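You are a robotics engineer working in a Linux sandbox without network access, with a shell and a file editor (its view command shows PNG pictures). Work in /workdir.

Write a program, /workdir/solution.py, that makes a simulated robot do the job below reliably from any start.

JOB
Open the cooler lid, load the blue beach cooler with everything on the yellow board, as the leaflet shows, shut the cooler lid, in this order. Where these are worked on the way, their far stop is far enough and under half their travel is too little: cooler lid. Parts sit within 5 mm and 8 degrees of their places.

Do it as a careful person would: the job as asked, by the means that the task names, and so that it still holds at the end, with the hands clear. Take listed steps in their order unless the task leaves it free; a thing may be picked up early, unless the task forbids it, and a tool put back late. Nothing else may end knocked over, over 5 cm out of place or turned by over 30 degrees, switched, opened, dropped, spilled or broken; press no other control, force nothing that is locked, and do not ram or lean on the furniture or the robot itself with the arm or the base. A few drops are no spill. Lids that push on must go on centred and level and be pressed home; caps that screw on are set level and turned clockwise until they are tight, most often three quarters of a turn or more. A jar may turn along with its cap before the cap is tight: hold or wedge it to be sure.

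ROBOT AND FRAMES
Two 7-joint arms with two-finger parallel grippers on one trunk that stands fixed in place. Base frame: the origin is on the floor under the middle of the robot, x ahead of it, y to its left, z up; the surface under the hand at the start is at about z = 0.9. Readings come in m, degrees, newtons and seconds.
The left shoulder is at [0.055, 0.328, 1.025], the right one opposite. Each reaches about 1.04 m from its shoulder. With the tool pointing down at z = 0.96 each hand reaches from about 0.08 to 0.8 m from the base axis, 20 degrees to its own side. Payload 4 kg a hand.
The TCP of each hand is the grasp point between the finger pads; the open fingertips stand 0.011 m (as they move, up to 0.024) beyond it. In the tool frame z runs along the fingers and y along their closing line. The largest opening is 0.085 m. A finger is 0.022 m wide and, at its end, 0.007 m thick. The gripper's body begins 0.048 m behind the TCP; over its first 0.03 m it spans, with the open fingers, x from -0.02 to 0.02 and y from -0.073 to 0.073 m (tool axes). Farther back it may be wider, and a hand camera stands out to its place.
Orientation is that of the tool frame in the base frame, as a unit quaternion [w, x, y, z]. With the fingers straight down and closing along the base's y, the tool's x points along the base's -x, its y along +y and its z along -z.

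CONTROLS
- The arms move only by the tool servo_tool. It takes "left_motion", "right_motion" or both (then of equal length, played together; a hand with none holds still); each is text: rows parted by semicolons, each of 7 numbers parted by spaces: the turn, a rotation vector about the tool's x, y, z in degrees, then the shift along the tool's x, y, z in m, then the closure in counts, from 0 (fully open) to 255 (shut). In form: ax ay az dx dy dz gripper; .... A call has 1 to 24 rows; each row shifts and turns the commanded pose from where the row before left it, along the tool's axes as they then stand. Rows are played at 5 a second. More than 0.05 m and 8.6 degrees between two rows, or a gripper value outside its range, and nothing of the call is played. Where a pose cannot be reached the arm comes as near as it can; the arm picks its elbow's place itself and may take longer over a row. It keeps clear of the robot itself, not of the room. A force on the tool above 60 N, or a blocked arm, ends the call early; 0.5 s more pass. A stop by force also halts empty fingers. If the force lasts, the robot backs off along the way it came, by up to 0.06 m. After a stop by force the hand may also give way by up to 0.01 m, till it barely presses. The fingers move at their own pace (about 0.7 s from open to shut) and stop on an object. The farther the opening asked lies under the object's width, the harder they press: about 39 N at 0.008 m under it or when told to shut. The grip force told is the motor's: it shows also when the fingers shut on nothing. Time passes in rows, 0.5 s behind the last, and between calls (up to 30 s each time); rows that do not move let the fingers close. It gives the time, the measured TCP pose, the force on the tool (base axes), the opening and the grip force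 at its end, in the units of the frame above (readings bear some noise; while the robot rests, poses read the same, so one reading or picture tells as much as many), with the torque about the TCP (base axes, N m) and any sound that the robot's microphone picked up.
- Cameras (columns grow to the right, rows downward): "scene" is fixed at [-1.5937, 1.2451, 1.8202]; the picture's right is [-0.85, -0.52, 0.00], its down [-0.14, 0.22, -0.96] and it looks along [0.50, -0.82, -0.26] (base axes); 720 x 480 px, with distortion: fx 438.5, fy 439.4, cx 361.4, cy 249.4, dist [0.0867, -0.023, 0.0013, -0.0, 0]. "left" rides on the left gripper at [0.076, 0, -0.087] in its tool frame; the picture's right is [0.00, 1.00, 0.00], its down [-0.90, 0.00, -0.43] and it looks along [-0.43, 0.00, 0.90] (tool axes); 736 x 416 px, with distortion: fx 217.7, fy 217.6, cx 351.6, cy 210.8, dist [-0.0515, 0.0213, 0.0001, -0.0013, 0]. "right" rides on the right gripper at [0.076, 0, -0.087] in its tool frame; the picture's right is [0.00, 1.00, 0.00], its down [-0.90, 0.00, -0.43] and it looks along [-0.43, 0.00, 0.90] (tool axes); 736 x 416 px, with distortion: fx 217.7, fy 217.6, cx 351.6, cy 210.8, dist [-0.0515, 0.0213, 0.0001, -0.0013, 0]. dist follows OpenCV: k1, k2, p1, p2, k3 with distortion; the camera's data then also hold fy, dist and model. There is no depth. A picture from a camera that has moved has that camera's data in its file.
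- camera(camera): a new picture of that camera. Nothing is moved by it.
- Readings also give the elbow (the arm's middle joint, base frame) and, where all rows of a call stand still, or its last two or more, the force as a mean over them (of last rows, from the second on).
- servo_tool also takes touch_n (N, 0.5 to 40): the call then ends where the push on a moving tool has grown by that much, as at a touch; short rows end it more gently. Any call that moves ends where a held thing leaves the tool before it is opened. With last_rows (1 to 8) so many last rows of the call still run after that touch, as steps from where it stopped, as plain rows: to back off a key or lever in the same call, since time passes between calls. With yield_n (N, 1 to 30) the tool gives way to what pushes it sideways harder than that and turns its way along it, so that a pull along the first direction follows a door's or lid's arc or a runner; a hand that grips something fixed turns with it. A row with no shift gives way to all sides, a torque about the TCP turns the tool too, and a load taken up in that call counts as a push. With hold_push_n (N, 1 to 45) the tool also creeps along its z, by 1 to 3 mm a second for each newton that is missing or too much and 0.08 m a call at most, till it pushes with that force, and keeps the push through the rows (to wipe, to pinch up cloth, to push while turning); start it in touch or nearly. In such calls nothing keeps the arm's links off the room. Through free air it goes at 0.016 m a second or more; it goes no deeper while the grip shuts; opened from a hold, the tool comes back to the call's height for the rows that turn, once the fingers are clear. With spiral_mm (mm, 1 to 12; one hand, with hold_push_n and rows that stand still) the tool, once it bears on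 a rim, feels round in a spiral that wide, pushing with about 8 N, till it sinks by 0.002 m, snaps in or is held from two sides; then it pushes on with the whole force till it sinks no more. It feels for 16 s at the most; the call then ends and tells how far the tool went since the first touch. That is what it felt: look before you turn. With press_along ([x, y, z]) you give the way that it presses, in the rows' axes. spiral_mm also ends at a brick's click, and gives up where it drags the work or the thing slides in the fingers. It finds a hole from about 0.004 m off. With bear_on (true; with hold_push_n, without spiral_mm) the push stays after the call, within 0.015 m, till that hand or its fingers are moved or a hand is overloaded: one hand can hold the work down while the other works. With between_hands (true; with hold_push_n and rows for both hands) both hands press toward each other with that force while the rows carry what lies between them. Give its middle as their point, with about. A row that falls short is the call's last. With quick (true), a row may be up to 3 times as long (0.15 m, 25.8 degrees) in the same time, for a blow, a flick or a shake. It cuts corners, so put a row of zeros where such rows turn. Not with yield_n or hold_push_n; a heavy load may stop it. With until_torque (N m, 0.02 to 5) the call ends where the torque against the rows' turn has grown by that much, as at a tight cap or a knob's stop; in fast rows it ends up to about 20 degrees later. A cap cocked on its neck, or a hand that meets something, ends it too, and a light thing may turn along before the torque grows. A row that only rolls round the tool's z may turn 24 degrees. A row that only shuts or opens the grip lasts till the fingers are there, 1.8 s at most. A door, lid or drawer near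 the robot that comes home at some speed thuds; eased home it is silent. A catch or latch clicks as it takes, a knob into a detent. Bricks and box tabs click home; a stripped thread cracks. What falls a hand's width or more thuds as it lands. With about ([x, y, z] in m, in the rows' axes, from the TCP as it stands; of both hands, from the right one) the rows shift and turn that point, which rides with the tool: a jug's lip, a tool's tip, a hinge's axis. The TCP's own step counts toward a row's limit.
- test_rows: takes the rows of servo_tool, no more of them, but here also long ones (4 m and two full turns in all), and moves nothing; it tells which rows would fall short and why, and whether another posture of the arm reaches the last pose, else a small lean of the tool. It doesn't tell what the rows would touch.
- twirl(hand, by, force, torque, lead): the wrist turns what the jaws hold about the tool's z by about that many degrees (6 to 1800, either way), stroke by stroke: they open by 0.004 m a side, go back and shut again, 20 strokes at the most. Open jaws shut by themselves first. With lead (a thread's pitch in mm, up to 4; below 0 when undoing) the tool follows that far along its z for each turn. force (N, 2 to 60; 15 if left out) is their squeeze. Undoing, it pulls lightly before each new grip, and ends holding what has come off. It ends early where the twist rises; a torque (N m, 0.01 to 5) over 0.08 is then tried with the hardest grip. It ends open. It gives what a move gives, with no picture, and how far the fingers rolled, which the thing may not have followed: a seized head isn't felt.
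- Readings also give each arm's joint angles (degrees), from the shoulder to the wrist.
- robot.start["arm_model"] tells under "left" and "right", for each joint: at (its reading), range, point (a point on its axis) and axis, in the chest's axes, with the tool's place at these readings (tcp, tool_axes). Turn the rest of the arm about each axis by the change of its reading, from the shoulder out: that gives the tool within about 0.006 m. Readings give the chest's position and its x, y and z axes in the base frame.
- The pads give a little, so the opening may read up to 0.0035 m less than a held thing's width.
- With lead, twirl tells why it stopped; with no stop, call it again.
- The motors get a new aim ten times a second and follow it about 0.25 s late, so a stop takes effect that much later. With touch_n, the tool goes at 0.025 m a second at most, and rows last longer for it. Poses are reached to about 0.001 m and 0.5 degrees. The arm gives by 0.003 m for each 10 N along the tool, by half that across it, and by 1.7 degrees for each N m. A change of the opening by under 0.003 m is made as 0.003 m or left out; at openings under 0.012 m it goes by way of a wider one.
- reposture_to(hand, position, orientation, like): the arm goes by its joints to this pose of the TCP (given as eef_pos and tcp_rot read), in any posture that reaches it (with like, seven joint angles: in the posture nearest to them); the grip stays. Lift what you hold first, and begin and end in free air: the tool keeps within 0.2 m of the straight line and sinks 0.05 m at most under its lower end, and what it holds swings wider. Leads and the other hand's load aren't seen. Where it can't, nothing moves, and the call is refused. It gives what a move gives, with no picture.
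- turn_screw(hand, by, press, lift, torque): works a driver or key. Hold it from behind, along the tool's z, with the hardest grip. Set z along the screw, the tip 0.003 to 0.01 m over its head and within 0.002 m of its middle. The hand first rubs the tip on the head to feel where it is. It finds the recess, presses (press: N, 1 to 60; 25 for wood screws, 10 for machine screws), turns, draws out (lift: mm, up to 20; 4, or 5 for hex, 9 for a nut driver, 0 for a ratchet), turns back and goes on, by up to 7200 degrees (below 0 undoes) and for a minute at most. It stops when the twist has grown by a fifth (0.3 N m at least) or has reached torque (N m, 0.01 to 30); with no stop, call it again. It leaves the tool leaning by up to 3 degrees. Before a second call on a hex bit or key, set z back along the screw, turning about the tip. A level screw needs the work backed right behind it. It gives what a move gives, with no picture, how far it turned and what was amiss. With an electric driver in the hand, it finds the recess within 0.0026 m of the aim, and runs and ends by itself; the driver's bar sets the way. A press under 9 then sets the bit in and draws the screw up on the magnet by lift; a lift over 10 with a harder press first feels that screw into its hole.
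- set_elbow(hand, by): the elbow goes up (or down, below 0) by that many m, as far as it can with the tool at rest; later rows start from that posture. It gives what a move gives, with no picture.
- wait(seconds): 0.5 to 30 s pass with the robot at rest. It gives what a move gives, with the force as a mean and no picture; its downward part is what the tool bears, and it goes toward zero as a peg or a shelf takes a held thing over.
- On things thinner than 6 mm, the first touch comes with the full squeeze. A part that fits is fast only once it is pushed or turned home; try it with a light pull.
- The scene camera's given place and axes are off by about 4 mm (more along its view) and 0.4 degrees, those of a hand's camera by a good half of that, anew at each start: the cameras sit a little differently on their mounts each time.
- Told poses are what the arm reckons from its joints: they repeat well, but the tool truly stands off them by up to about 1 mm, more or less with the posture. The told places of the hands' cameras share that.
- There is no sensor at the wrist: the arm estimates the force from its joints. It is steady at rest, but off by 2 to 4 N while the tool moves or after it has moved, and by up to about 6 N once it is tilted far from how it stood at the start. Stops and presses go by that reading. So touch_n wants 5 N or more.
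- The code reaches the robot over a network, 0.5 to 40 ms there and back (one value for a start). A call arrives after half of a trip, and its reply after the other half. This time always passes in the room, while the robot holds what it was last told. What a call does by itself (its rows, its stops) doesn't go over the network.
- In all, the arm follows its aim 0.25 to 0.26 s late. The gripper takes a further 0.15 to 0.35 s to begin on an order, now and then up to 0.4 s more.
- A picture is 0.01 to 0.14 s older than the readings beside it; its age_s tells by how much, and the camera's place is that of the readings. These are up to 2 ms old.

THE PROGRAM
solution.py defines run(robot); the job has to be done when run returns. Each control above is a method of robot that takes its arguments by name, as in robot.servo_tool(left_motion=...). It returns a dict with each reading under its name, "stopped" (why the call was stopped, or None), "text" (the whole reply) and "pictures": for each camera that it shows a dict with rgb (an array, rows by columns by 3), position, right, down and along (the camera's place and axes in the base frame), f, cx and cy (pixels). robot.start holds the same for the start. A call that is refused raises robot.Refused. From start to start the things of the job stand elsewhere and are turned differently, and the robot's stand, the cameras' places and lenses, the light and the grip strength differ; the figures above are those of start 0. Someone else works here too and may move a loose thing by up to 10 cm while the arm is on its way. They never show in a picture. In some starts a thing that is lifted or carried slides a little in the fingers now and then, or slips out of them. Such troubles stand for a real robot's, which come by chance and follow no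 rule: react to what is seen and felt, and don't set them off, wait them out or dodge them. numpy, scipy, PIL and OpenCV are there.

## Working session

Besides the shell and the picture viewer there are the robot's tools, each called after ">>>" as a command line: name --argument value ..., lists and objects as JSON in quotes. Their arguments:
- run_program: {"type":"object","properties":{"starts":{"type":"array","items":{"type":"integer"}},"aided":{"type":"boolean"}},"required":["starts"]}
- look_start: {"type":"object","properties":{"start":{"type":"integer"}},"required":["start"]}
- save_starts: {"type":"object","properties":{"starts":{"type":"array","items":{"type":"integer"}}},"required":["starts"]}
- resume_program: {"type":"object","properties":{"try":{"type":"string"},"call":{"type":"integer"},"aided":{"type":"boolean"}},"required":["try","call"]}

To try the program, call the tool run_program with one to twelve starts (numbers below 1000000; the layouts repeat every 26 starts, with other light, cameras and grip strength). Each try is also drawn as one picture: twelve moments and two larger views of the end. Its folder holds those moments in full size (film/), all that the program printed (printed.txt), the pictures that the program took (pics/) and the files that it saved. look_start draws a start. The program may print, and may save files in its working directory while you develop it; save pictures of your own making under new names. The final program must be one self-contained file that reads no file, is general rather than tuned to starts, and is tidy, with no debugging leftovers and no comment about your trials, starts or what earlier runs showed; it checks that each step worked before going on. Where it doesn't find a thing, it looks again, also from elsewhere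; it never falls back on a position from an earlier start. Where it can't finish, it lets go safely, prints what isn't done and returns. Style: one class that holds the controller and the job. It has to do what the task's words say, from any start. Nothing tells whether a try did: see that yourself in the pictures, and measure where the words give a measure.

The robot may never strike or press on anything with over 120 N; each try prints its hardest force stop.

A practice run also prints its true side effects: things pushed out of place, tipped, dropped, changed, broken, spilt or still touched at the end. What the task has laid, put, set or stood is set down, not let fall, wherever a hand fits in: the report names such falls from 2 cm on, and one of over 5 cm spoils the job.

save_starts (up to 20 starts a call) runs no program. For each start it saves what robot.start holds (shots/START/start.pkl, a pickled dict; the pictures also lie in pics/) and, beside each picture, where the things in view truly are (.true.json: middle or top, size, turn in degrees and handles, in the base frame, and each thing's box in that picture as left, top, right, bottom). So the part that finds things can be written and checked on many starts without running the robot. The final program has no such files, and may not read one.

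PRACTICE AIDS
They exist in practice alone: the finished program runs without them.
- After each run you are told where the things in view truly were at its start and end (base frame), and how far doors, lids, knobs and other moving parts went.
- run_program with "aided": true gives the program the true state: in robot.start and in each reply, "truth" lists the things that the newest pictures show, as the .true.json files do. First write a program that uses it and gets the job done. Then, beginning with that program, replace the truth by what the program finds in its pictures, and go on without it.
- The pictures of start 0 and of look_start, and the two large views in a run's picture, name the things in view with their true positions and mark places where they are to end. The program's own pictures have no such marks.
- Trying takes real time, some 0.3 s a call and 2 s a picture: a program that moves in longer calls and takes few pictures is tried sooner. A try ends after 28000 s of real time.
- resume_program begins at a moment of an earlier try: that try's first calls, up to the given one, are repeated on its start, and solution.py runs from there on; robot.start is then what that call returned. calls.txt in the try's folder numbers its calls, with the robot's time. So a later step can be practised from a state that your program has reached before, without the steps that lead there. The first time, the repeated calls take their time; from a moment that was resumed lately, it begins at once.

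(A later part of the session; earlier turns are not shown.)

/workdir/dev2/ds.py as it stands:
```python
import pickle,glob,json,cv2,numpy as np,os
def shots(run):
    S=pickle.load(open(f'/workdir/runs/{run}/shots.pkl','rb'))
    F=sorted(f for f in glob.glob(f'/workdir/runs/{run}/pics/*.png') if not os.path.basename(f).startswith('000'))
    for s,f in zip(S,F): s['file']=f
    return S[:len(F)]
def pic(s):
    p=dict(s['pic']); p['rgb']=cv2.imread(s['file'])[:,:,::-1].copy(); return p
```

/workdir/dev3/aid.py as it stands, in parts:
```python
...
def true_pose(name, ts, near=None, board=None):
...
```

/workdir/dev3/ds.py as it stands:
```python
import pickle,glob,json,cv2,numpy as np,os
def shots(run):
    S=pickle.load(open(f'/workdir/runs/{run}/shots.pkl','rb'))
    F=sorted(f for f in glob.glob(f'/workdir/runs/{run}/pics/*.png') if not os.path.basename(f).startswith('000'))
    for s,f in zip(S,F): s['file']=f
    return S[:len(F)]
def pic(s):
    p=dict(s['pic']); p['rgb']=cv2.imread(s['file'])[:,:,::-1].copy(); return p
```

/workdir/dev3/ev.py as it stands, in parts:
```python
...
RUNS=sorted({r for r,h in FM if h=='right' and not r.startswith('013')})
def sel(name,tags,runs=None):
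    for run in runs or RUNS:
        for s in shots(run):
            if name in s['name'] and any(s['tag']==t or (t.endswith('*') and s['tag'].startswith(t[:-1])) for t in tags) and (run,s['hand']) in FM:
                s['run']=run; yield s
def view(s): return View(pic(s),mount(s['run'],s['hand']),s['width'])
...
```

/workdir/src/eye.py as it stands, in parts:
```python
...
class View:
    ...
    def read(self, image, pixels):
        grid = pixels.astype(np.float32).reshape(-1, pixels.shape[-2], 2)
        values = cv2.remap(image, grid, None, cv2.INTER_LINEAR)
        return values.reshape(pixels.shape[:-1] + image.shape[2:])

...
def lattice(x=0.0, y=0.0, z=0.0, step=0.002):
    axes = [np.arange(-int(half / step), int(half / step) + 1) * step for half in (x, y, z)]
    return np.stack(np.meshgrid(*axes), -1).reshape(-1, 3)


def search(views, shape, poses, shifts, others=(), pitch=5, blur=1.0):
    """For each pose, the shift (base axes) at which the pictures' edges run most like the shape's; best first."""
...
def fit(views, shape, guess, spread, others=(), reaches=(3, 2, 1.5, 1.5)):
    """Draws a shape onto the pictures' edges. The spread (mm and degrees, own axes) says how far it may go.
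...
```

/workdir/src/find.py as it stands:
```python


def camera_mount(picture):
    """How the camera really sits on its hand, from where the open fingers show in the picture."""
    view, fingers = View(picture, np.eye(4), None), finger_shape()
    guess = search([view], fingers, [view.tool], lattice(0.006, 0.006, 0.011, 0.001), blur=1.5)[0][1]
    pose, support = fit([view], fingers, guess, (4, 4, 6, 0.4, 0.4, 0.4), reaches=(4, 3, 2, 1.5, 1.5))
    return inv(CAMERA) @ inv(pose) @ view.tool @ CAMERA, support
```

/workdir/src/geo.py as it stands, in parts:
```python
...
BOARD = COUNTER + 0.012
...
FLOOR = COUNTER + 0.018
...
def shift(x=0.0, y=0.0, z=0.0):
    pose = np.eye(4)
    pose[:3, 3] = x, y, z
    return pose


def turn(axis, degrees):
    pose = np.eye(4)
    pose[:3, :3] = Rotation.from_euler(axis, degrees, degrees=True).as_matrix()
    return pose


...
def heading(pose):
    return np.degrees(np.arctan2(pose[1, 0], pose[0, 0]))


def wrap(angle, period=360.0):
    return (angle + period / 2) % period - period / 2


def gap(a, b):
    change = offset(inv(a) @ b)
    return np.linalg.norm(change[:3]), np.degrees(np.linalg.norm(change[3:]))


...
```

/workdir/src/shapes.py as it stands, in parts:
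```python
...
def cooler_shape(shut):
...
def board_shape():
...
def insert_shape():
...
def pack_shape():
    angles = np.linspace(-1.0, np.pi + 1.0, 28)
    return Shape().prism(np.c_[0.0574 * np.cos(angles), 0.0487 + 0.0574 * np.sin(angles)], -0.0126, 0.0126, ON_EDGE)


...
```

```bash
cd /workdir; cat >> src/find.py <<'EOF'


def tiles(frame, x, y, size):
    """Poses that cover the given ranges of a frame's x and y."""
    xs, ys = (np.arange(low + size / 2, high + size / 2 - 1e-6, size) for low, high in (x, y))
    return [frame @ shift(a, b) for a in xs for b in ys]


def best_fit(views, shape, found, spread, others=(), count=3):
    fits = [fit(views, shape, pose, spread, others) for _, pose in found[:count]]
    return max(fits, key=lambda item: item[1])
EOF
cat > dev3/t1.py <<'EOF'
exec(open('/workdir/dev3/ev.py').read())
def err(T,G,per=180): return np.r_[(T[:3,3]-G[:3,3])*1000,wrap(heading(T)-heading(G),per)].round(1)
FLAT=(4,4,0,0,0,2)
C=cooler_shape(True);B=board_shape();I=insert_shape()
for run in RUNS:
    s=next(sel('shut cooler',['far'],[run])); v=view(s); t=time.time()
    F=search([v],C,[p@turn('z',a) for p in tiles(np.eye(4),(0.45,0.85),(-0.5,0.22),0.12) for a in range(-24,25,6)],lattice(.06,.06,0,.005),pitch=8,blur=2)
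    T,q=best_fit([v],C,F,FLAT); G=true_pose('shut cooler',s['truth']); o=[f[0] for f in F if gap(f[1],G)[0]>0.03][0]
    out=f'{run[4:]:8s} cooler {F[0][0]:.2f}/{o:.2f} q{q:.2f} {err(T,G)} {time.time()-t:.1f}s'
    s=next(sel('board',['survey'],[run])); v=view(s); t=time.time()
    F=search([v],B,[p@turn('z',a) for p in tiles(shift(*T[:2,3]),(-0.39,-0.15),(-0.1,0.25),0.08) for a in np.arange(-9,9.1,1.5)],lattice(.04,.04,0,.003),pitch=8,blur=1.2)
    T,q=best_fit([v],B,F,FLAT); G=true_pose('board',s['truth']); o=[f[0] for f in F if gap(f[1],G)[0]>0.01][0]
    out+=f' | board {F[0][0]:.2f}/{o:.2f} q{q:.2f} {err(T,G)} {time.time()-t:.1f}s'; t=time.time()
    F=search([v],I,[p@turn('z',a) for p in tiles(T@shift(z=BOARD),(-0.1,0.1),(-0.1,0.1),0.067) for a in range(0,180,4)],lattice(.035,.035,0,.003),pitch=8,blur=1.2)
    T,q=best_fit([v],I,F,(4,4,1,1,1,2)); G=true_pose('insert',s['truth']); o=[f[0] for f in F if gap(f[1],G)[0]>0.01][0]
    out+=f' | insert {F[0][0]:.2f}/{o:.2f} q{q:.2f} {err(T,G)} {time.time()-t:.1f}s'
    print(out)
EOF
python3 dev3/t1.py
```

```text
start0   cooler 0.44/0.26 q0.60 [ 4.7 -1.   0.   0.1] 0.8s | board 0.28/0.28 q0.51 [ 2.8 -0.   0.  -0. ] 2.8s | insert 0.41/0.28 q0.79 [ 2.4 -0.1  0.2  0.4] 3.5s
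start3   cooler 0.38/0.21 q0.75 [ 0.7 -1.9  0.  -0.1] 0.8s | board 0.29/0.27 q0.59 [ 0.9 -2.4  0.   0.3] 2.2s | insert 0.47/0.29 q0.80 [ 1.2 -1.5 -0.2  0.3] 3.0s
start6   cooler 0.40/0.23 q0.61 [ 4.2  2.4  0.  -0.2] 0.8s | board 0.31/0.30 q0.60 [1.2 1.6 0.  0.2] 2.2s | insert 0.42/0.28 q0.73 [ 0.8  1.8 -0.3  0.5] 3.3s
start7   cooler 0.41/0.23 q0.72 [0.5 0.5 0.  0.4] 0.8s | board 0.27/0.25 q0.56 [ 0.8 -1.   0.   0.5] 2.2s | insert 0.41/0.30 q0.79 [ 0.9 -0.9 -0.6 -0.2] 3.2s
start10  cooler 0.40/0.25 q0.78 [-0.7  1.   0.   0.1] 0.8s | board 0.30/0.29 q0.60 [-0.2 -0.6  0.  -0.3] 2.4s | insert 0.50/0.32 q0.84 [-0.3 -0.5 -0.2 -0.2] 3.5s
start11  cooler 0.39/0.26 q0.75 [ 0.1 -0.3  0.   0.3] 0.8s | board 0.31/0.31 q0.60 [ 1.3 -0.8  0.   0. ] 2.6s | insert 0.50/0.33 q0.79 [ 1.3 -0.5 -0.5  0.1] 3.2s
start12  cooler 0.41/0.19 q0.75 [ 1.5 -1.   0.   0.2] 0.8s | board 0.27/0.27 q0.49 [  0.6 101.5   0.   -0.4] 2.3s | insert 0.27/0.27 q0.48 [-2.6 37.2  0.2 -0.3] 3.0s
start13  cooler 0.40/0.25 q0.60 [ 5.1 -0.3  0.   0.7] 0.8s | board 0.30/0.30 q0.44 [   1.1 -109.2    0.    -0.7] 2.2s | insert 0.31/0.31 q0.52 [  2.7 -35.4  -0.6  -0.4] 2.9s
start15  cooler 0.42/0.24 q0.65 [-0.3  0.1  0.  -0.2] 0.8s | board 0.31/0.31 q0.48 [ 1.2 38.8  0.   0.3] 2.1s | insert 0.49/0.33 q0.71 [ 1.4 -0.7 -1.   0.3] 2.9s
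start2   cooler 0.38/0.24 q0.72 [2.5 0.3 0.  0.1] 0.7s | board 0.28/0.27 q0.61 [ 2.1 -0.2  0.   0.2] 1.8s | insert 0.48/0.31 q0.72 [ 2.2  0.4 -0.5  0.2] 2.8s
start4   cooler 0.43/0.21 q0.75 [ 1.6  0.5  0.  -0.2] 0.8s | board 0.32/0.30 q0.59 [ 0.7 -0.3  0.   0.3] 2.0s | insert 0.50/0.32 q0.79 [ 0.6  0.3 -1.1  0.3] 3.1s
start5   cooler 0.42/0.24 q0.76 [ 2.5 -0.2  0.   0.3] 0.8s | board 0.28/0.27 q0.55 [ 2.9 -0.1  0.  -0.4] 2.0s | insert 0.41/0.29 q0.81 [ 2.7 -0.9  0.8 -0.4] 3.0s
start8   cooler 0.42/0.21 q0.67 [-1.8  1.2  0.   0. ] 0.8s | board 0.31/0.30 q0.57 [-0.9 -0.4  0.   0.3] 2.1s | insert 0.49/0.33 q0.79 [-0.6 -0.1 -1.1  0.3] 3.2s
start9   cooler 0.40/0.23 q0.71 [ 3.1 -0.7  0.  -0.3] 0.8s | board 0.28/0.28 q0.44 [  1.8 -20.6   0.   -0.3] 2.1s | insert 0.45/0.33 q0.74 [ 1.8  1.8 -0.5 -0. ] 3.2s
```

```bash
cd /workdir; cat > dev3/t2.py <<'EOF'
exec(open('/workdir/dev3/ev.py').read())
def err(T,G,per=180): return np.r_[(T[:3,3]-G[:3,3])*1000,wrap(heading(T)-heading(G),per)].round(1)
C=cooler_shape(False);I=insert_shape()
for run in RUNS:
    E=[];age=[];EI=[]
    for s in sel('open cooler',['mid','after*'],[run]):
        v=view(s); G=true_pose('open cooler',s['truth'])
        F=search([v],C,[G@shift(.004,-.003)@turn('z',a) for a in (-2,0,2)],lattice(.01,.01,0,.002))
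        T,q=fit([v],C,F[0][1],(4,4,0,0,0,2)); E.append(np.r_[err(T,G),q]); age.append(s['pic']['age_s'])
        if s['tag']!='mid':
            GI=true_pose('insert',s['truth'])
            oth=[(C,T)]+[(pack_shape(),true_pose(c+' pack',s['truth'])) for c in('red','green','blue','yellow') if true_pose(c+' pack',s['truth']) is not None]
            F=search([v],I,[T@shift(z=FLOOR)],lattice(.004,.004,0,.001),oth)
            TI,q=fit([v],I,F[0][1],(2,2,.5,0,0,1),oth); EI.append(np.r_[err(TI,GI),q])
    E=np.array(E);EI=np.array(EI); print(run[4:],E.mean(0)[[0,1,3,4]].round(2),E.std(0)[[0,1]].round(2),'age %.2f'%np.mean(age),'| ins',EI.mean(0).round(2),EI.std(0)[:2].round(2),EI[:,4].min().round(2))
EOF
python3 dev3/t2.py
```

```text
start0 [ 1.83 -0.2   0.17  0.74] [0.29 0.42] age 0.11 | ins [ 2.03 -0.16  0.09  0.    0.69] [0.22 0.21] 0.52
start3 [-0.3  -0.84  0.07  0.92] [0.28 0.19] age 0.09 | ins [ 0.54 -0.49  0.03 -0.04  0.68] [0.21 0.27] 0.46
start6 [ 0.06 -0.07 -0.37  0.91] [0.41 0.17] age 0.10 | ins [0.52 0.88 0.08 0.04 0.59] [0.15 0.17] 0.41
start7 [-0.14 -0.62  0.16  0.92] [0.31 0.19] age 0.04 | ins [ 0.71 -0.29  0.34  0.39  0.67] [0.44 0.26] 0.48
start10 [-0.95 -0.26  0.11  0.92] [0.14 0.14] age 0.03 | ins [-0.61  0.42 -0.01  0.09  0.69] [0.24 0.23] 0.47
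start11 [ 0.44 -0.31 -0.41  0.92] [0.21 0.44] age 0.03 | ins [-0.07 -0.34  0.31  0.19  0.66] [0.27 0.43] 0.46
start12 [-0.16 -0.65  0.07  0.67] [0.75 0.75] age 0.03 | ins [ 0.42 -1.23  0.31 -0.06  0.65] [0.42 0.5 ] 0.47
start13 [ 0.91 -1.21 -0.32  0.86] [0.28 0.3 ] age 0.03 | ins [ 1.69 -0.5   0.18 -0.37  0.61] [0.34 0.44] 0.39
start15 [0.09 0.32 0.28 0.91] [0.19 0.11] age 0.03 | ins [0.82 0.42 0.33 0.32 0.62] [0.3 0.6] 0.41
start2 [ 1.62 -0.66 -0.08  0.87] [0.33 0.33] age 0.04 | ins [ 2.19 -0.22 -0.06 -0.01  0.65] [0.37 0.3 ] 0.5
start4 [-0.22 -0.34  0.18  0.91] [0.12 0.12] age 0.04 | ins [ 0.93  0.27 -0.24  0.    0.7 ] [0.22 0.12] 0.57
start5 [ 1.68 -0.27 -0.23  0.63] [0.96 0.79] age 0.03 | ins [ 1.48 -1.1   0.3   0.24  0.7 ] [0.45 0.32] 0.54
start8 [-1.1  0.8 -0.4  0.8] [0.3 0.1] age 0.02 | ins [-1.5  0.6 -0.7  0.4  0.8] [0. 0.] 0.8
start9 [ 0.59  0.47 -0.08  0.85] [0.14 0.32] age 0.11 | ins [1.04 0.71 0.29 0.19 0.63] [0.16 0.21] 0.46
```

```bash
cd /workdir && ls && cat src/geo.py src/eye.py
```

```text
dev
dev2
dev3
pics
runs
shots
solution.py
src
start0
tools_m.py
v
import cv2
import numpy as np
from scipy.spatial.transform import Rotation

COUNTER = 0.900
BOARD = COUNTER + 0.012
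RIM = COUNTER + 0.165
FLOOR = COUNTER + 0.018
OPENING = 0.0852


def shift(x=0.0, y=0.0, z=0.0):
    pose = np.eye(4)
    pose[:3, 3] = x, y, z
    return pose


def turn(axis, degrees):
    pose = np.eye(4)
    pose[:3, :3] = Rotation.from_euler(axis, degrees, degrees=True).as_matrix()
    return pose


def nudge(change):
    """The pose of a shift (m) and a rotation vector (radians), given as six numbers."""
    pose = shift(*change[:3])
    pose[:3, :3] = Rotation.from_rotvec(change[3:]).as_matrix()
    return pose


def offset(pose):
    return np.r_[pose[:3, 3], Rotation.from_matrix(pose[:3, :3]).as_rotvec()]


def tool(yaw=0.0, pitch=0.0, spin=0.0):
    """Fingers down with the camera ahead, then pitched up, turned to a heading and spun about the fingers."""
    return turn("z", yaw) @ turn("y", -pitch) @ turn("x", 180) @ turn("z", spin)


def place(pose, points):
    return np.asarray(points) @ pose[:3, :3].T + pose[:3, 3]


def inv(pose):
    return np.linalg.inv(pose)


def heading(pose):
    return np.degrees(np.arctan2(pose[1, 0], pose[0, 0]))


def wrap(angle, period=360.0):
    return (angle + period / 2) % period - period / 2


def gap(a, b):
    change = offset(inv(a) @ b)
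    return np.linalg.norm(change[:3]), np.degrees(np.linalg.norm(change[3:]))


def blend(a, b, share):
    return a @ nudge(share * offset(inv(a) @ b))


def at_height(pose, z):
    return shift(z=z - pose[2, 3]) @ pose


def unit(vectors):
    return vectors / (np.linalg.norm(vectors, axis=-1, keepdims=True) + 1e-12)


def fingertip(width):
    """How far the fingertips stand beyond the grasp point at this opening."""
    return 0.011 + 0.93 * (np.sqrt(0.05715 ** 2 - (0.0376 - (OPENING - width) / 2) ** 2) - 0.043)


CAMERA = shift(0.0757, 0, -0.0875) @ turn("y", -25.5) @ turn("z", 90)


class Shape:
    """A rigid thing made of convex prisms: their edges are looked for, their faces hide what lies behind."""

    def __init__(self):
        self.ends, self.sides = np.zeros((0, 2, 3)), np.zeros((0, 2, 3))
        self.sharp, self.owner, self.solids = np.zeros(0, bool), np.zeros(0, int), []

    def edges(self, a, b, one, other, sharp, owner=-1):
        a, b, one, other = np.broadcast_arrays(a, b, one, other)
        self.ends = np.concatenate([self.ends, np.stack([a, b], 1)])
        self.sides = np.concatenate([self.sides, np.stack([one, other], 1)])
        self.sharp = np.r_[self.sharp, np.broadcast_to(sharp, len(a))]
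        self.owner = np.r_[self.owner, np.full(len(a), owner)]
        return self

    def drawn(self, outline, z, frame=np.eye(4)):
        ring = place(frame, np.c_[outline, np.full(len(outline), z)])
        return self.edges(ring, np.roll(ring, -1, 0), frame[:3, 2], frame[:3, 2], True)

    def prism(self, outline, low, high, frame=np.eye(4), seen=True, hides=True):
        bottom, top = (place(frame, np.c_[outline, np.full(len(outline), z)]) for z in (low, high))
        up = frame[:3, 2]
        walls = unit(np.cross(np.roll(top, -1, 0) - top, up))
        owner = len(self.solids) if hides else -1
        if seen:
            self.edges(top, np.roll(top, -1, 0), walls, up, True, owner)
            self.edges(bottom, np.roll(bottom, -1, 0), walls, -up, True, owner)
            before = np.roll(walls, 1, 0)
            self.edges(bottom, top, walls, before, (walls * before).sum(1) < 0.5, owner)
        if hides:
            normals = np.r_[walls, [up, -up]]
            self.solids.append((normals, (normals * np.r_[top, top[:1], bottom[:1]]).sum(1) + 0.0002))
        return self

    def box(self, x, y, z, **options):
        return self.prism([(x[0], y[0]), (x[1], y[0]), (x[1], y[1]), (x[0], y[1])], *z, **options)

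    def covers(self, eye, points, owners=None):
        """Which points lie behind or inside a solid, seen from the eye (all in the shape's frame)."""
        hidden = np.zeros(len(points), bool)
        for index, (normals, levels) in enumerate(self.solids):
            height = points @ normals.T - levels
            climb = normals @ eye - levels - height
            with np.errstate(divide="ignore", invalid="ignore"):
                cut = -height / climb
            enter = np.where(climb < 0, cut, 0).max(1, initial=0)
            leave = np.where(climb >= 0, cut, 1).min(1, initial=1)
            hidden |= (enter < leave) & (owners != index)
        return hidden

    def outline(self, eye, pitch):
        """Points along the edges that show from the eye, their directions, and the outward side of silhouettes."""
        facing = (self.sides * (eye - self.ends[:, :1])).sum(2) > 0
        rim = facing[:, 0] != facing[:, 1]
        chosen = np.flatnonzero(rim | (self.sharp & facing[:, 0]))
        a, b = self.ends[chosen, 0], self.ends[chosen, 1]
        rays = a - eye
        extent = np.cumsum(np.linalg.norm(np.cross(b - a, unit(rays)), axis=1) / np.linalg.norm((a + b) / 2 - eye, axis=1))
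        marks = np.arange(pitch / 2, extent[-1], pitch) if len(extent) else np.zeros(0)
        edge = np.searchsorted(extent, marks)
        start = np.r_[0, extent][edge]
        points = a[edge] + (b - a)[edge] * ((marks - start) / (extent[edge] - start))[:, None]
        keep = ~self.covers(eye, points, self.owner[chosen][edge])
        outward = self.sides[chosen].sum(1) * rim[chosen, None]
        return points[keep], unit(b - a)[edge[keep]], outward[edge[keep]]


def circle(radius, x=0.0, y=0.0, count=24):
    angles = np.arange(count) * 2 * np.pi / count
    return np.c_[x + radius * np.cos(angles), y + radius * np.sin(angles)]


def rounded(x, y, radius):
    quarter = circle(radius, x - radius, y - radius, 16)[:5]
    return np.concatenate([quarter, quarter[::-1] * [-1, 1], -quarter, quarter[::-1] * [1, -1]])


class View:
    """A picture of a hand's camera, with the means to compare shapes with it."""

    def __init__(self, picture, mount, opening):
        self.pose = shift(*picture["position"])
        axes = np.array([picture["right"], picture["down"], picture["along"]]).T
        self.pose[:3, :3] = Rotation.from_matrix(axes).as_matrix()
        self.tool = self.pose @ inv(CAMERA)
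        self.pose = self.pose @ mount
        self.focal = np.array([picture["f"], picture.get("fy", picture["f"])])
        self.centre = np.array([picture["cx"], picture["cy"]])
        self.lens = np.array(picture.get("dist", np.zeros(5)), float)
        self.rgb = cv2.GaussianBlur(picture["rgb"].astype(np.float32), (0, 0), 0.6)
        dx, dy = (cv2.Sobel(self.rgb, cv2.CV_32F, *order, scale=1 / 8) for order in ((1, 0), (0, 1)))
        xx, yy, xy = (dx * dx).mean(2), (dy * dy).mean(2), (dx * dy).mean(2)
        energy = xx + yy
        self.grain = np.dstack([xx - yy, 2 * xy]) / (0.5 * (energy + cv2.dilate(energy, np.ones((3, 3)))) + 6)[..., None]
        self.free = np.ones(energy.shape, np.float32)
        self.free[[0, 1, -2, -1]] = self.free[:, [0, 1, -2, -1]] = 0
        if opening is not None:
            share = np.clip(opening / OPENING, 0, 1)
            half = share * FINGERS[0] + (1 - share) * FINGERS[1]
            outline = self.project(place(self.tool, np.r_[half, half[::-1] * [1, -1, 1]]))
            cv2.fillPoly(self.free, [outline.round().astype(np.int32)], 0)
            self.free = cv2.erode(self.free, np.ones((7, 7)))

    def project(self, points):
        local = (points - self.pose[:3, 3]) @ self.pose[:3, :3]
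        depth = np.maximum(local[..., 2], 1e-3)
        x, y = np.clip(local[..., 0] / depth, -3, 3), np.clip(local[..., 1] / depth, -3, 3)
        k1, k2, p1, p2, k3 = self.lens
        r = x * x + y * y
        gain = 1 + r * (k1 + r * (k2 + r * k3))
        bent = x * gain + 2 * p1 * x * y + p2 * (r + 2 * x * x), y * gain + p1 * (r + 2 * y * y) + 2 * p2 * x * y
        return np.stack(bent, -1) * self.focal + self.centre

    def read(self, image, pixels):
        grid = pixels.astype(np.float32).reshape(-1, pixels.shape[-2], 2)
        values = cv2.remap(image, grid, None, cv2.INTER_LINEAR)
        return values.reshape(pixels.shape[:-1] + image.shape[2:])

    def normals(self, points, along):
        ahead = unit(self.project(points + 0.0005 * along) - self.project(points))
        return ahead[:, ::-1] * [1, -1]

    def outline(self, shape, pose, pitch, others=()):
        """The shape's edge points that this picture can show, in the base frame, and their normals in the picture."""
        eye = self.pose[:3, 3]
        points, along, outward = shape.outline(place(inv(pose), eye), pitch / self.focal[0])
        points, along, outward = place(pose, points), along @ pose[:3, :3].T, outward @ pose[:3, :3].T
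        keep = self.read(self.free, self.project(points)) > 0.9 if len(points) else np.zeros(0, bool)
        for other, where in others:
            keep &= ~other.covers(place(inv(where), eye), place(inv(where), points))
        return points[keep], self.normals(points[keep], along[keep])

    def nearest_edges(self, pixels, normals, reach):
        """How far along each normal the nearest good edge of that direction lies, and how good it is."""
        steps = np.arange(-reach - 1, reach + 1.01, 0.5)
        lines = pixels[:, None] + steps[:, None] * normals[:, None]
        aside = normals[:, None, ::-1] * [1, -1]
        profile = sum(self.read(self.rgb, lines + k * aside) for k in (-1, 0, 1)) / 3
        slope = np.linalg.norm(profile[:, 2:] - profile[:, :-2], axis=2)
        before, here, after = slope[:, :-2], slope[:, 1:-1], slope[:, 2:]
        doubled = np.c_[normals[:, 0] ** 2 - normals[:, 1] ** 2, 2 * normals[:, 0] * normals[:, 1]]
        agreement = (self.read(self.grain, lines[:, 2:-2]) * doubled[:, None]).sum(2)
        quality = np.where((here >= before) & (here > after), np.clip(agreement, 0, 1), 0)
        merit = quality * here ** 0.3 * np.exp(-(steps[2:-2] / reach) ** 2)
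        rows, best = np.arange(len(pixels)), merit.argmax(1)
        a, b, c = before[rows, best], here[rows, best], after[rows, best]
        fraction = np.clip(0.25 * (a - c) / np.minimum(a - 2 * b + c, -1e-6), -0.25, 0.25)
        return steps[2:-2][best] + fraction, quality[rows, best]


def lattice(x=0.0, y=0.0, z=0.0, step=0.002):
    axes = [np.arange(-int(half / step), int(half / step) + 1) * step for half in (x, y, z)]
    return np.stack(np.meshgrid(*axes), -1).reshape(-1, 3)


def search(views, shape, poses, shifts, others=(), pitch=5, blur=1.0):
    """For each pose, the shift (base axes) at which the pictures' edges run most like the shape's; best first."""
    fields = [cv2.GaussianBlur(view.grain * view.free[..., None], (0, 0), blur) for view in views]
    found = []
    for pose in poses:
        total, count = np.zeros(len(shifts)), 12
        for view, field in zip(views, fields):
            points, normals = view.outline(shape, pose, pitch, others)
            if len(points):
                doubled = np.c_[normals[:, 0] ** 2 - normals[:, 1] ** 2, 2 * normals[:, 0] * normals[:, 1]]
                pixels = view.project((points + shifts[:, None]).astype(np.float32))
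                total += (view.read(field, pixels) * doubled).sum((1, 2))
                count += len(points)
        found.append((total.max() / count, shift(*shifts[total.argmax()]) @ pose))
    return sorted(found, key=lambda item: -item[0])


def fit(views, shape, guess, spread, others=(), reaches=(3, 2, 1.5, 1.5)):
    """Draws a shape onto the pictures' edges. The spread (mm and degrees, own axes) says how far it may go.

    Gives the pose and the share of the shape's visible edges that the pictures bear out."""
    scale = np.asarray(spread) * np.repeat([0.001, np.pi / 180], 3)
    change, support = np.zeros(6), 0.0
    for reach in reaches:
        pose = guess @ nudge(change * scale)
        slopes, misses, qualities = [], [], []
        for view in views:
            points, normals = view.outline(shape, pose, 2.5, others)
            if len(points):
                pixels, local = view.project(points), place(inv(pose), points)
                moved = [view.project(place(guess @ nudge((change + 1e-3 * axis) * scale), local)) for axis in np.eye(6)]
                slopes.append(((np.array(moved) - pixels) * normals).sum(2).T / 1e-3)
                miss, quality = view.nearest_edges(pixels, normals, reach)
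                misses.append(miss)
                qualities.append(quality)
        if sum(map(len, misses)) < 12:
            return guess, 0.0
        slopes, misses, qualities = map(np.concatenate, (slopes, misses, qualities))
        step = np.zeros(6)
        for width in (reach, reach / 2, reach / 3, reach / 3):
            weights = qualities / (1 + ((misses - slopes @ step) / width) ** 2) ** 2
            step = np.linalg.solve(slopes.T * weights @ slopes + np.eye(6), slopes.T @ (weights * misses) - change)
        change += step
        support = np.mean(np.minimum(qualities / 0.5, 1) / (1 + (misses - slopes @ step) ** 4))
    return guess @ nudge(change * scale), support
```

```bash
cd /workdir && cat src/shapes.py src/find.py dev3/ev.py dev3/ds.py
```

```text
# Straight outlines of one open finger and of the palm, in the tool frame (two ends each).
FINGER_EDGES = np.array([
    (11.0, 49.4, 7.2, 11.0, 44.0, 7.1), (8.0, 42.1, 8.8, -8.0, 43.7, 12.5), (-11.0, 43.1, 5.4, -11.0, 43.0, -25.5),
    (11.0, 44.5, 2.9, 11.0, 44.5, -25.1), (11.0, 49.8, -5.4, 11.0, 49.7, -25.5), (11.0, 49.3, -26.9, 11.0, 45.7, -26.8),
    (16.0, 31.4, -47.6, 16.0, 21.8, -58.9), (12.8, 70.9, -63.2, 12.8, 73.6, -42.4), (9.5, 15.8, -48.7, 9.5, 9.1, -48.7),
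    (9.1, 7.2, -48.7, 9.1, 1.5, -50.3), (6.6, 68.8, -33.6, 6.6, 63.4, -31.7),
]) / 1000
# What one half of the gripper covers in the picture, open and shut.
FINGERS = np.array([
    [(11, 0, -48), (11, 26, -48), (-11, 43, -27), (-11, 43, 12), (11, 42, 10), (11, 56, 8), (13, 76, -34), (13, 76, -75)],
    [(11, 0, -48), (11, 0, -30), (-11, 0, -14), (-11, 0, 23), (11, 0, 21), (11, 14, 20), (13, 35, -21), (13, 68, -75)],
]) / 1000
ON_EDGE = turn("x", 90)


def finger_shape():
    ends = np.r_[FINGER_EDGES, FINGER_EDGES * [1, -1, 1, 1, -1, 1]]
    return Shape().edges(ends[:, :3], ends[:, 3:], [1, 0, 0], [1, 0, 0], True)


def cooler_shape(shut):
    shape = Shape().prism(rounded(0.104, 0.144, 0.025), RIM - 0.036, RIM, hides=shut)
    if shut:
        shape.prism(rounded(0.1055, 0.144, 0.027), RIM + 0.005, RIM + 0.0223)
        return shape.box((-0.1237, -0.1), (-0.04, 0.04), (RIM + 0.0108, RIM + 0.0155))
    shape.drawn(rounded(0.0856, 0.125, 0.014), RIM)
    for side in (1, -1):
        shape.box(sorted((0.0865 * side, 0.103 * side)), (-0.13, 0.13), (COUNTER, RIM - 0.001), seen=False)
        shape.box((-0.09, 0.09), sorted((0.126 * side, 0.143 * side)), (COUNTER, RIM - 0.001), seen=False)
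    return shape


def board_shape():
    shape = Shape().prism(rounded(0.105, 0.46, 0.013), COUNTER, BOARD)
    for side in (1, -1):
        for y in (0.169, 0.191, 0.238, 0.272, 0.318, 0.352):
            shape.box((-0.05, 0.05), (y * side - 0.0023, y * side + 0.0023), (BOARD, BOARD + 0.0325))
        shape.prism(circle(0.0085, 0, 0.41 * side, 12), BOARD, BOARD + 0.032)
    return shape


def insert_shape():
    shape = Shape().prism(rounded(0.0835, 0.1232, 0.0135), 0, 0.016).box((-0.0153, 0.0153), (-0.005, 0.005), (0.02, 0.122))
    for side in (1, -1):
        shape.box(sorted((0.0593 * side, 0.0633 * side)), (-0.122, 0.122), (0.016, 0.055))
        for y, half in ((0.0156, 0.0013), (0.0561, 0.0037), (0.0977, 0.0015), (0.1207, 0.0014)):
            shape.box((-0.0593, 0.0593), (y * side - half, y * side + half), (0.016, 0.055))
        shape.prism(circle(0.0089, 0.048 * side, 0, 12), 0.02, 0.096).drawn(circle(0.004, 0.048 * side, 0, 12), 0.096)
    return shape


def stone_shape():
    shape = Shape().box((-0.0562, 0.0562), (-0.0068, 0.0068), (0, 0.078))
    return shape.box((-0.015, 0.015), (-0.0067, 0.0067), (0.078, 0.1055))


def pack_shape():
    angles = np.linspace(-1.0, np.pi + 1.0, 28)
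    return Shape().prism(np.c_[0.0574 * np.cos(angles), 0.0487 + 0.0574 * np.sin(angles)], -0.0126, 0.0126, ON_EDGE)


def thermometer_shape():
    return Shape().prism(circle(0.0156), 0, 0.014).prism(circle(0.003, count=12), -0.043, 0)


def marker_shape():
    return Shape().box((-0.0055, 0.0055), (-0.0147, 0.0147), (0, 0.0275)).prism(circle(0.003, count=12), -0.043, 0)


def camera_mount(picture):
    """How the camera really sits on its hand, from where the open fingers show in the picture."""
    view, fingers = View(picture, np.eye(4), None), finger_shape()
    guess = search([view], fingers, [view.tool], lattice(0.006, 0.006, 0.011, 0.001), blur=1.5)[0][1]
    pose, support = fit([view], fingers, guess, (4, 4, 6, 0.4, 0.4, 0.4), reaches=(4, 3, 2, 1.5, 1.5))
    return inv(CAMERA) @ inv(pose) @ view.tool @ CAMERA, support


def tiles(frame, x, y, size):
    """Poses that cover the given ranges of a frame's x and y."""
    xs, ys = (np.arange(low + size / 2, high + size / 2 - 1e-6, size) for low, high in (x, y))
    return [frame @ shift(a, b) for a in xs for b in ys]


def best_fit(views, shape, found, spread, others=(), count=3):
    fits = [fit(views, shape, pose, spread, others) for _, pose in found[:count]]
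    return max(fits, key=lambda item: item[1])
import sys,time; sys.path[:0]=['/workdir/dev3','/workdir']
from ds import *
from tools_m import montage
exec(open('/workdir/src/geo.py').read()+open('/workdir/src/eye.py').read()+open('/workdir/src/shapes.py').read()+open('/workdir/src/find.py').read())
np.set_printoptions(precision=4,suppress=True,linewidth=170)
PINS = {"thermometer": dict(stem=0.044), "marker": dict(stem=0.044)}
_a=open('/workdir/dev3/aid.py').read(); exec(_a[:_a.index('class Aided')])
FP,FM=pickle.load(open('/workdir/dev3/fing.pkl','rb'))
SC=np.repeat([1e-3,np.pi/180],3)
BIAS=np.eye(4)
if os.path.exists('/workdir/dev3/bias.npy'): BIAS=nudge(np.load('/workdir/dev3/bias.npy'))
def mount(run,h): return inv(CAMERA)@BIAS@inv(FM[run,h])@CAMERA
RUNS=sorted({r for r,h in FM if h=='right' and not r.startswith('013')})
def sel(name,tags,runs=None):
    for run in runs or RUNS:
        for s in shots(run):
            if name in s['name'] and any(s['tag']==t or (t.endswith('*') and s['tag'].startswith(t[:-1])) for t in tags) and (run,s['hand']) in FM:
                s['run']=run; yield s
def view(s): return View(pic(s),mount(s['run'],s['hand']),s['width'])
def overlay(v,items,size=None,k=4,gamma=1.0,others=(),centre=None):
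    P=np.concatenate([v.project(v.outline(sh,T,2.5,others)[0]) for sh,T in items])
    if centre is None: centre=(P.min(0)+P.max(0))/2 if len(P) else (352,208)
    if size is None: size=np.ptp(P,axis=0)+30
    o=np.round(np.array(centre)-np.array(size)/2).astype(int); w,h=map(int,size)
    M=np.array([[k,0,-o[0]*k+(k-1)/2],[0,k,-o[1]*k+(k-1)/2]],float)
    im=cv2.warpAffine(np.clip(255*(np.maximum(v.rgb,0)/255)**gamma,0,255).astype(np.uint8)[:,:,::-1].copy(),M,(w*k,h*k),flags=cv2.INTER_CUBIC)
    for p in P:
        x,y=np.round(M@[*p,1]).astype(int)
        if 0<=y<h*k-1 and 0<=x<w*k-1: im[y:y+2,x:x+2]=(255,0,255)
    return im
import pickle,glob,json,cv2,numpy as np,os
def shots(run):
    S=pickle.load(open(f'/workdir/runs/{run}/shots.pkl','rb'))
    F=sorted(f for f in glob.glob(f'/workdir/runs/{run}/pics/*.png') if not os.path.basename(f).startswith('000'))
    for s,f in zip(S,F): s['file']=f
    return S[:len(F)]
def pic(s):
    p=dict(s['pic']); p['rgb']=cv2.imread(s['file'])[:,:,::-1].copy(); return p
```

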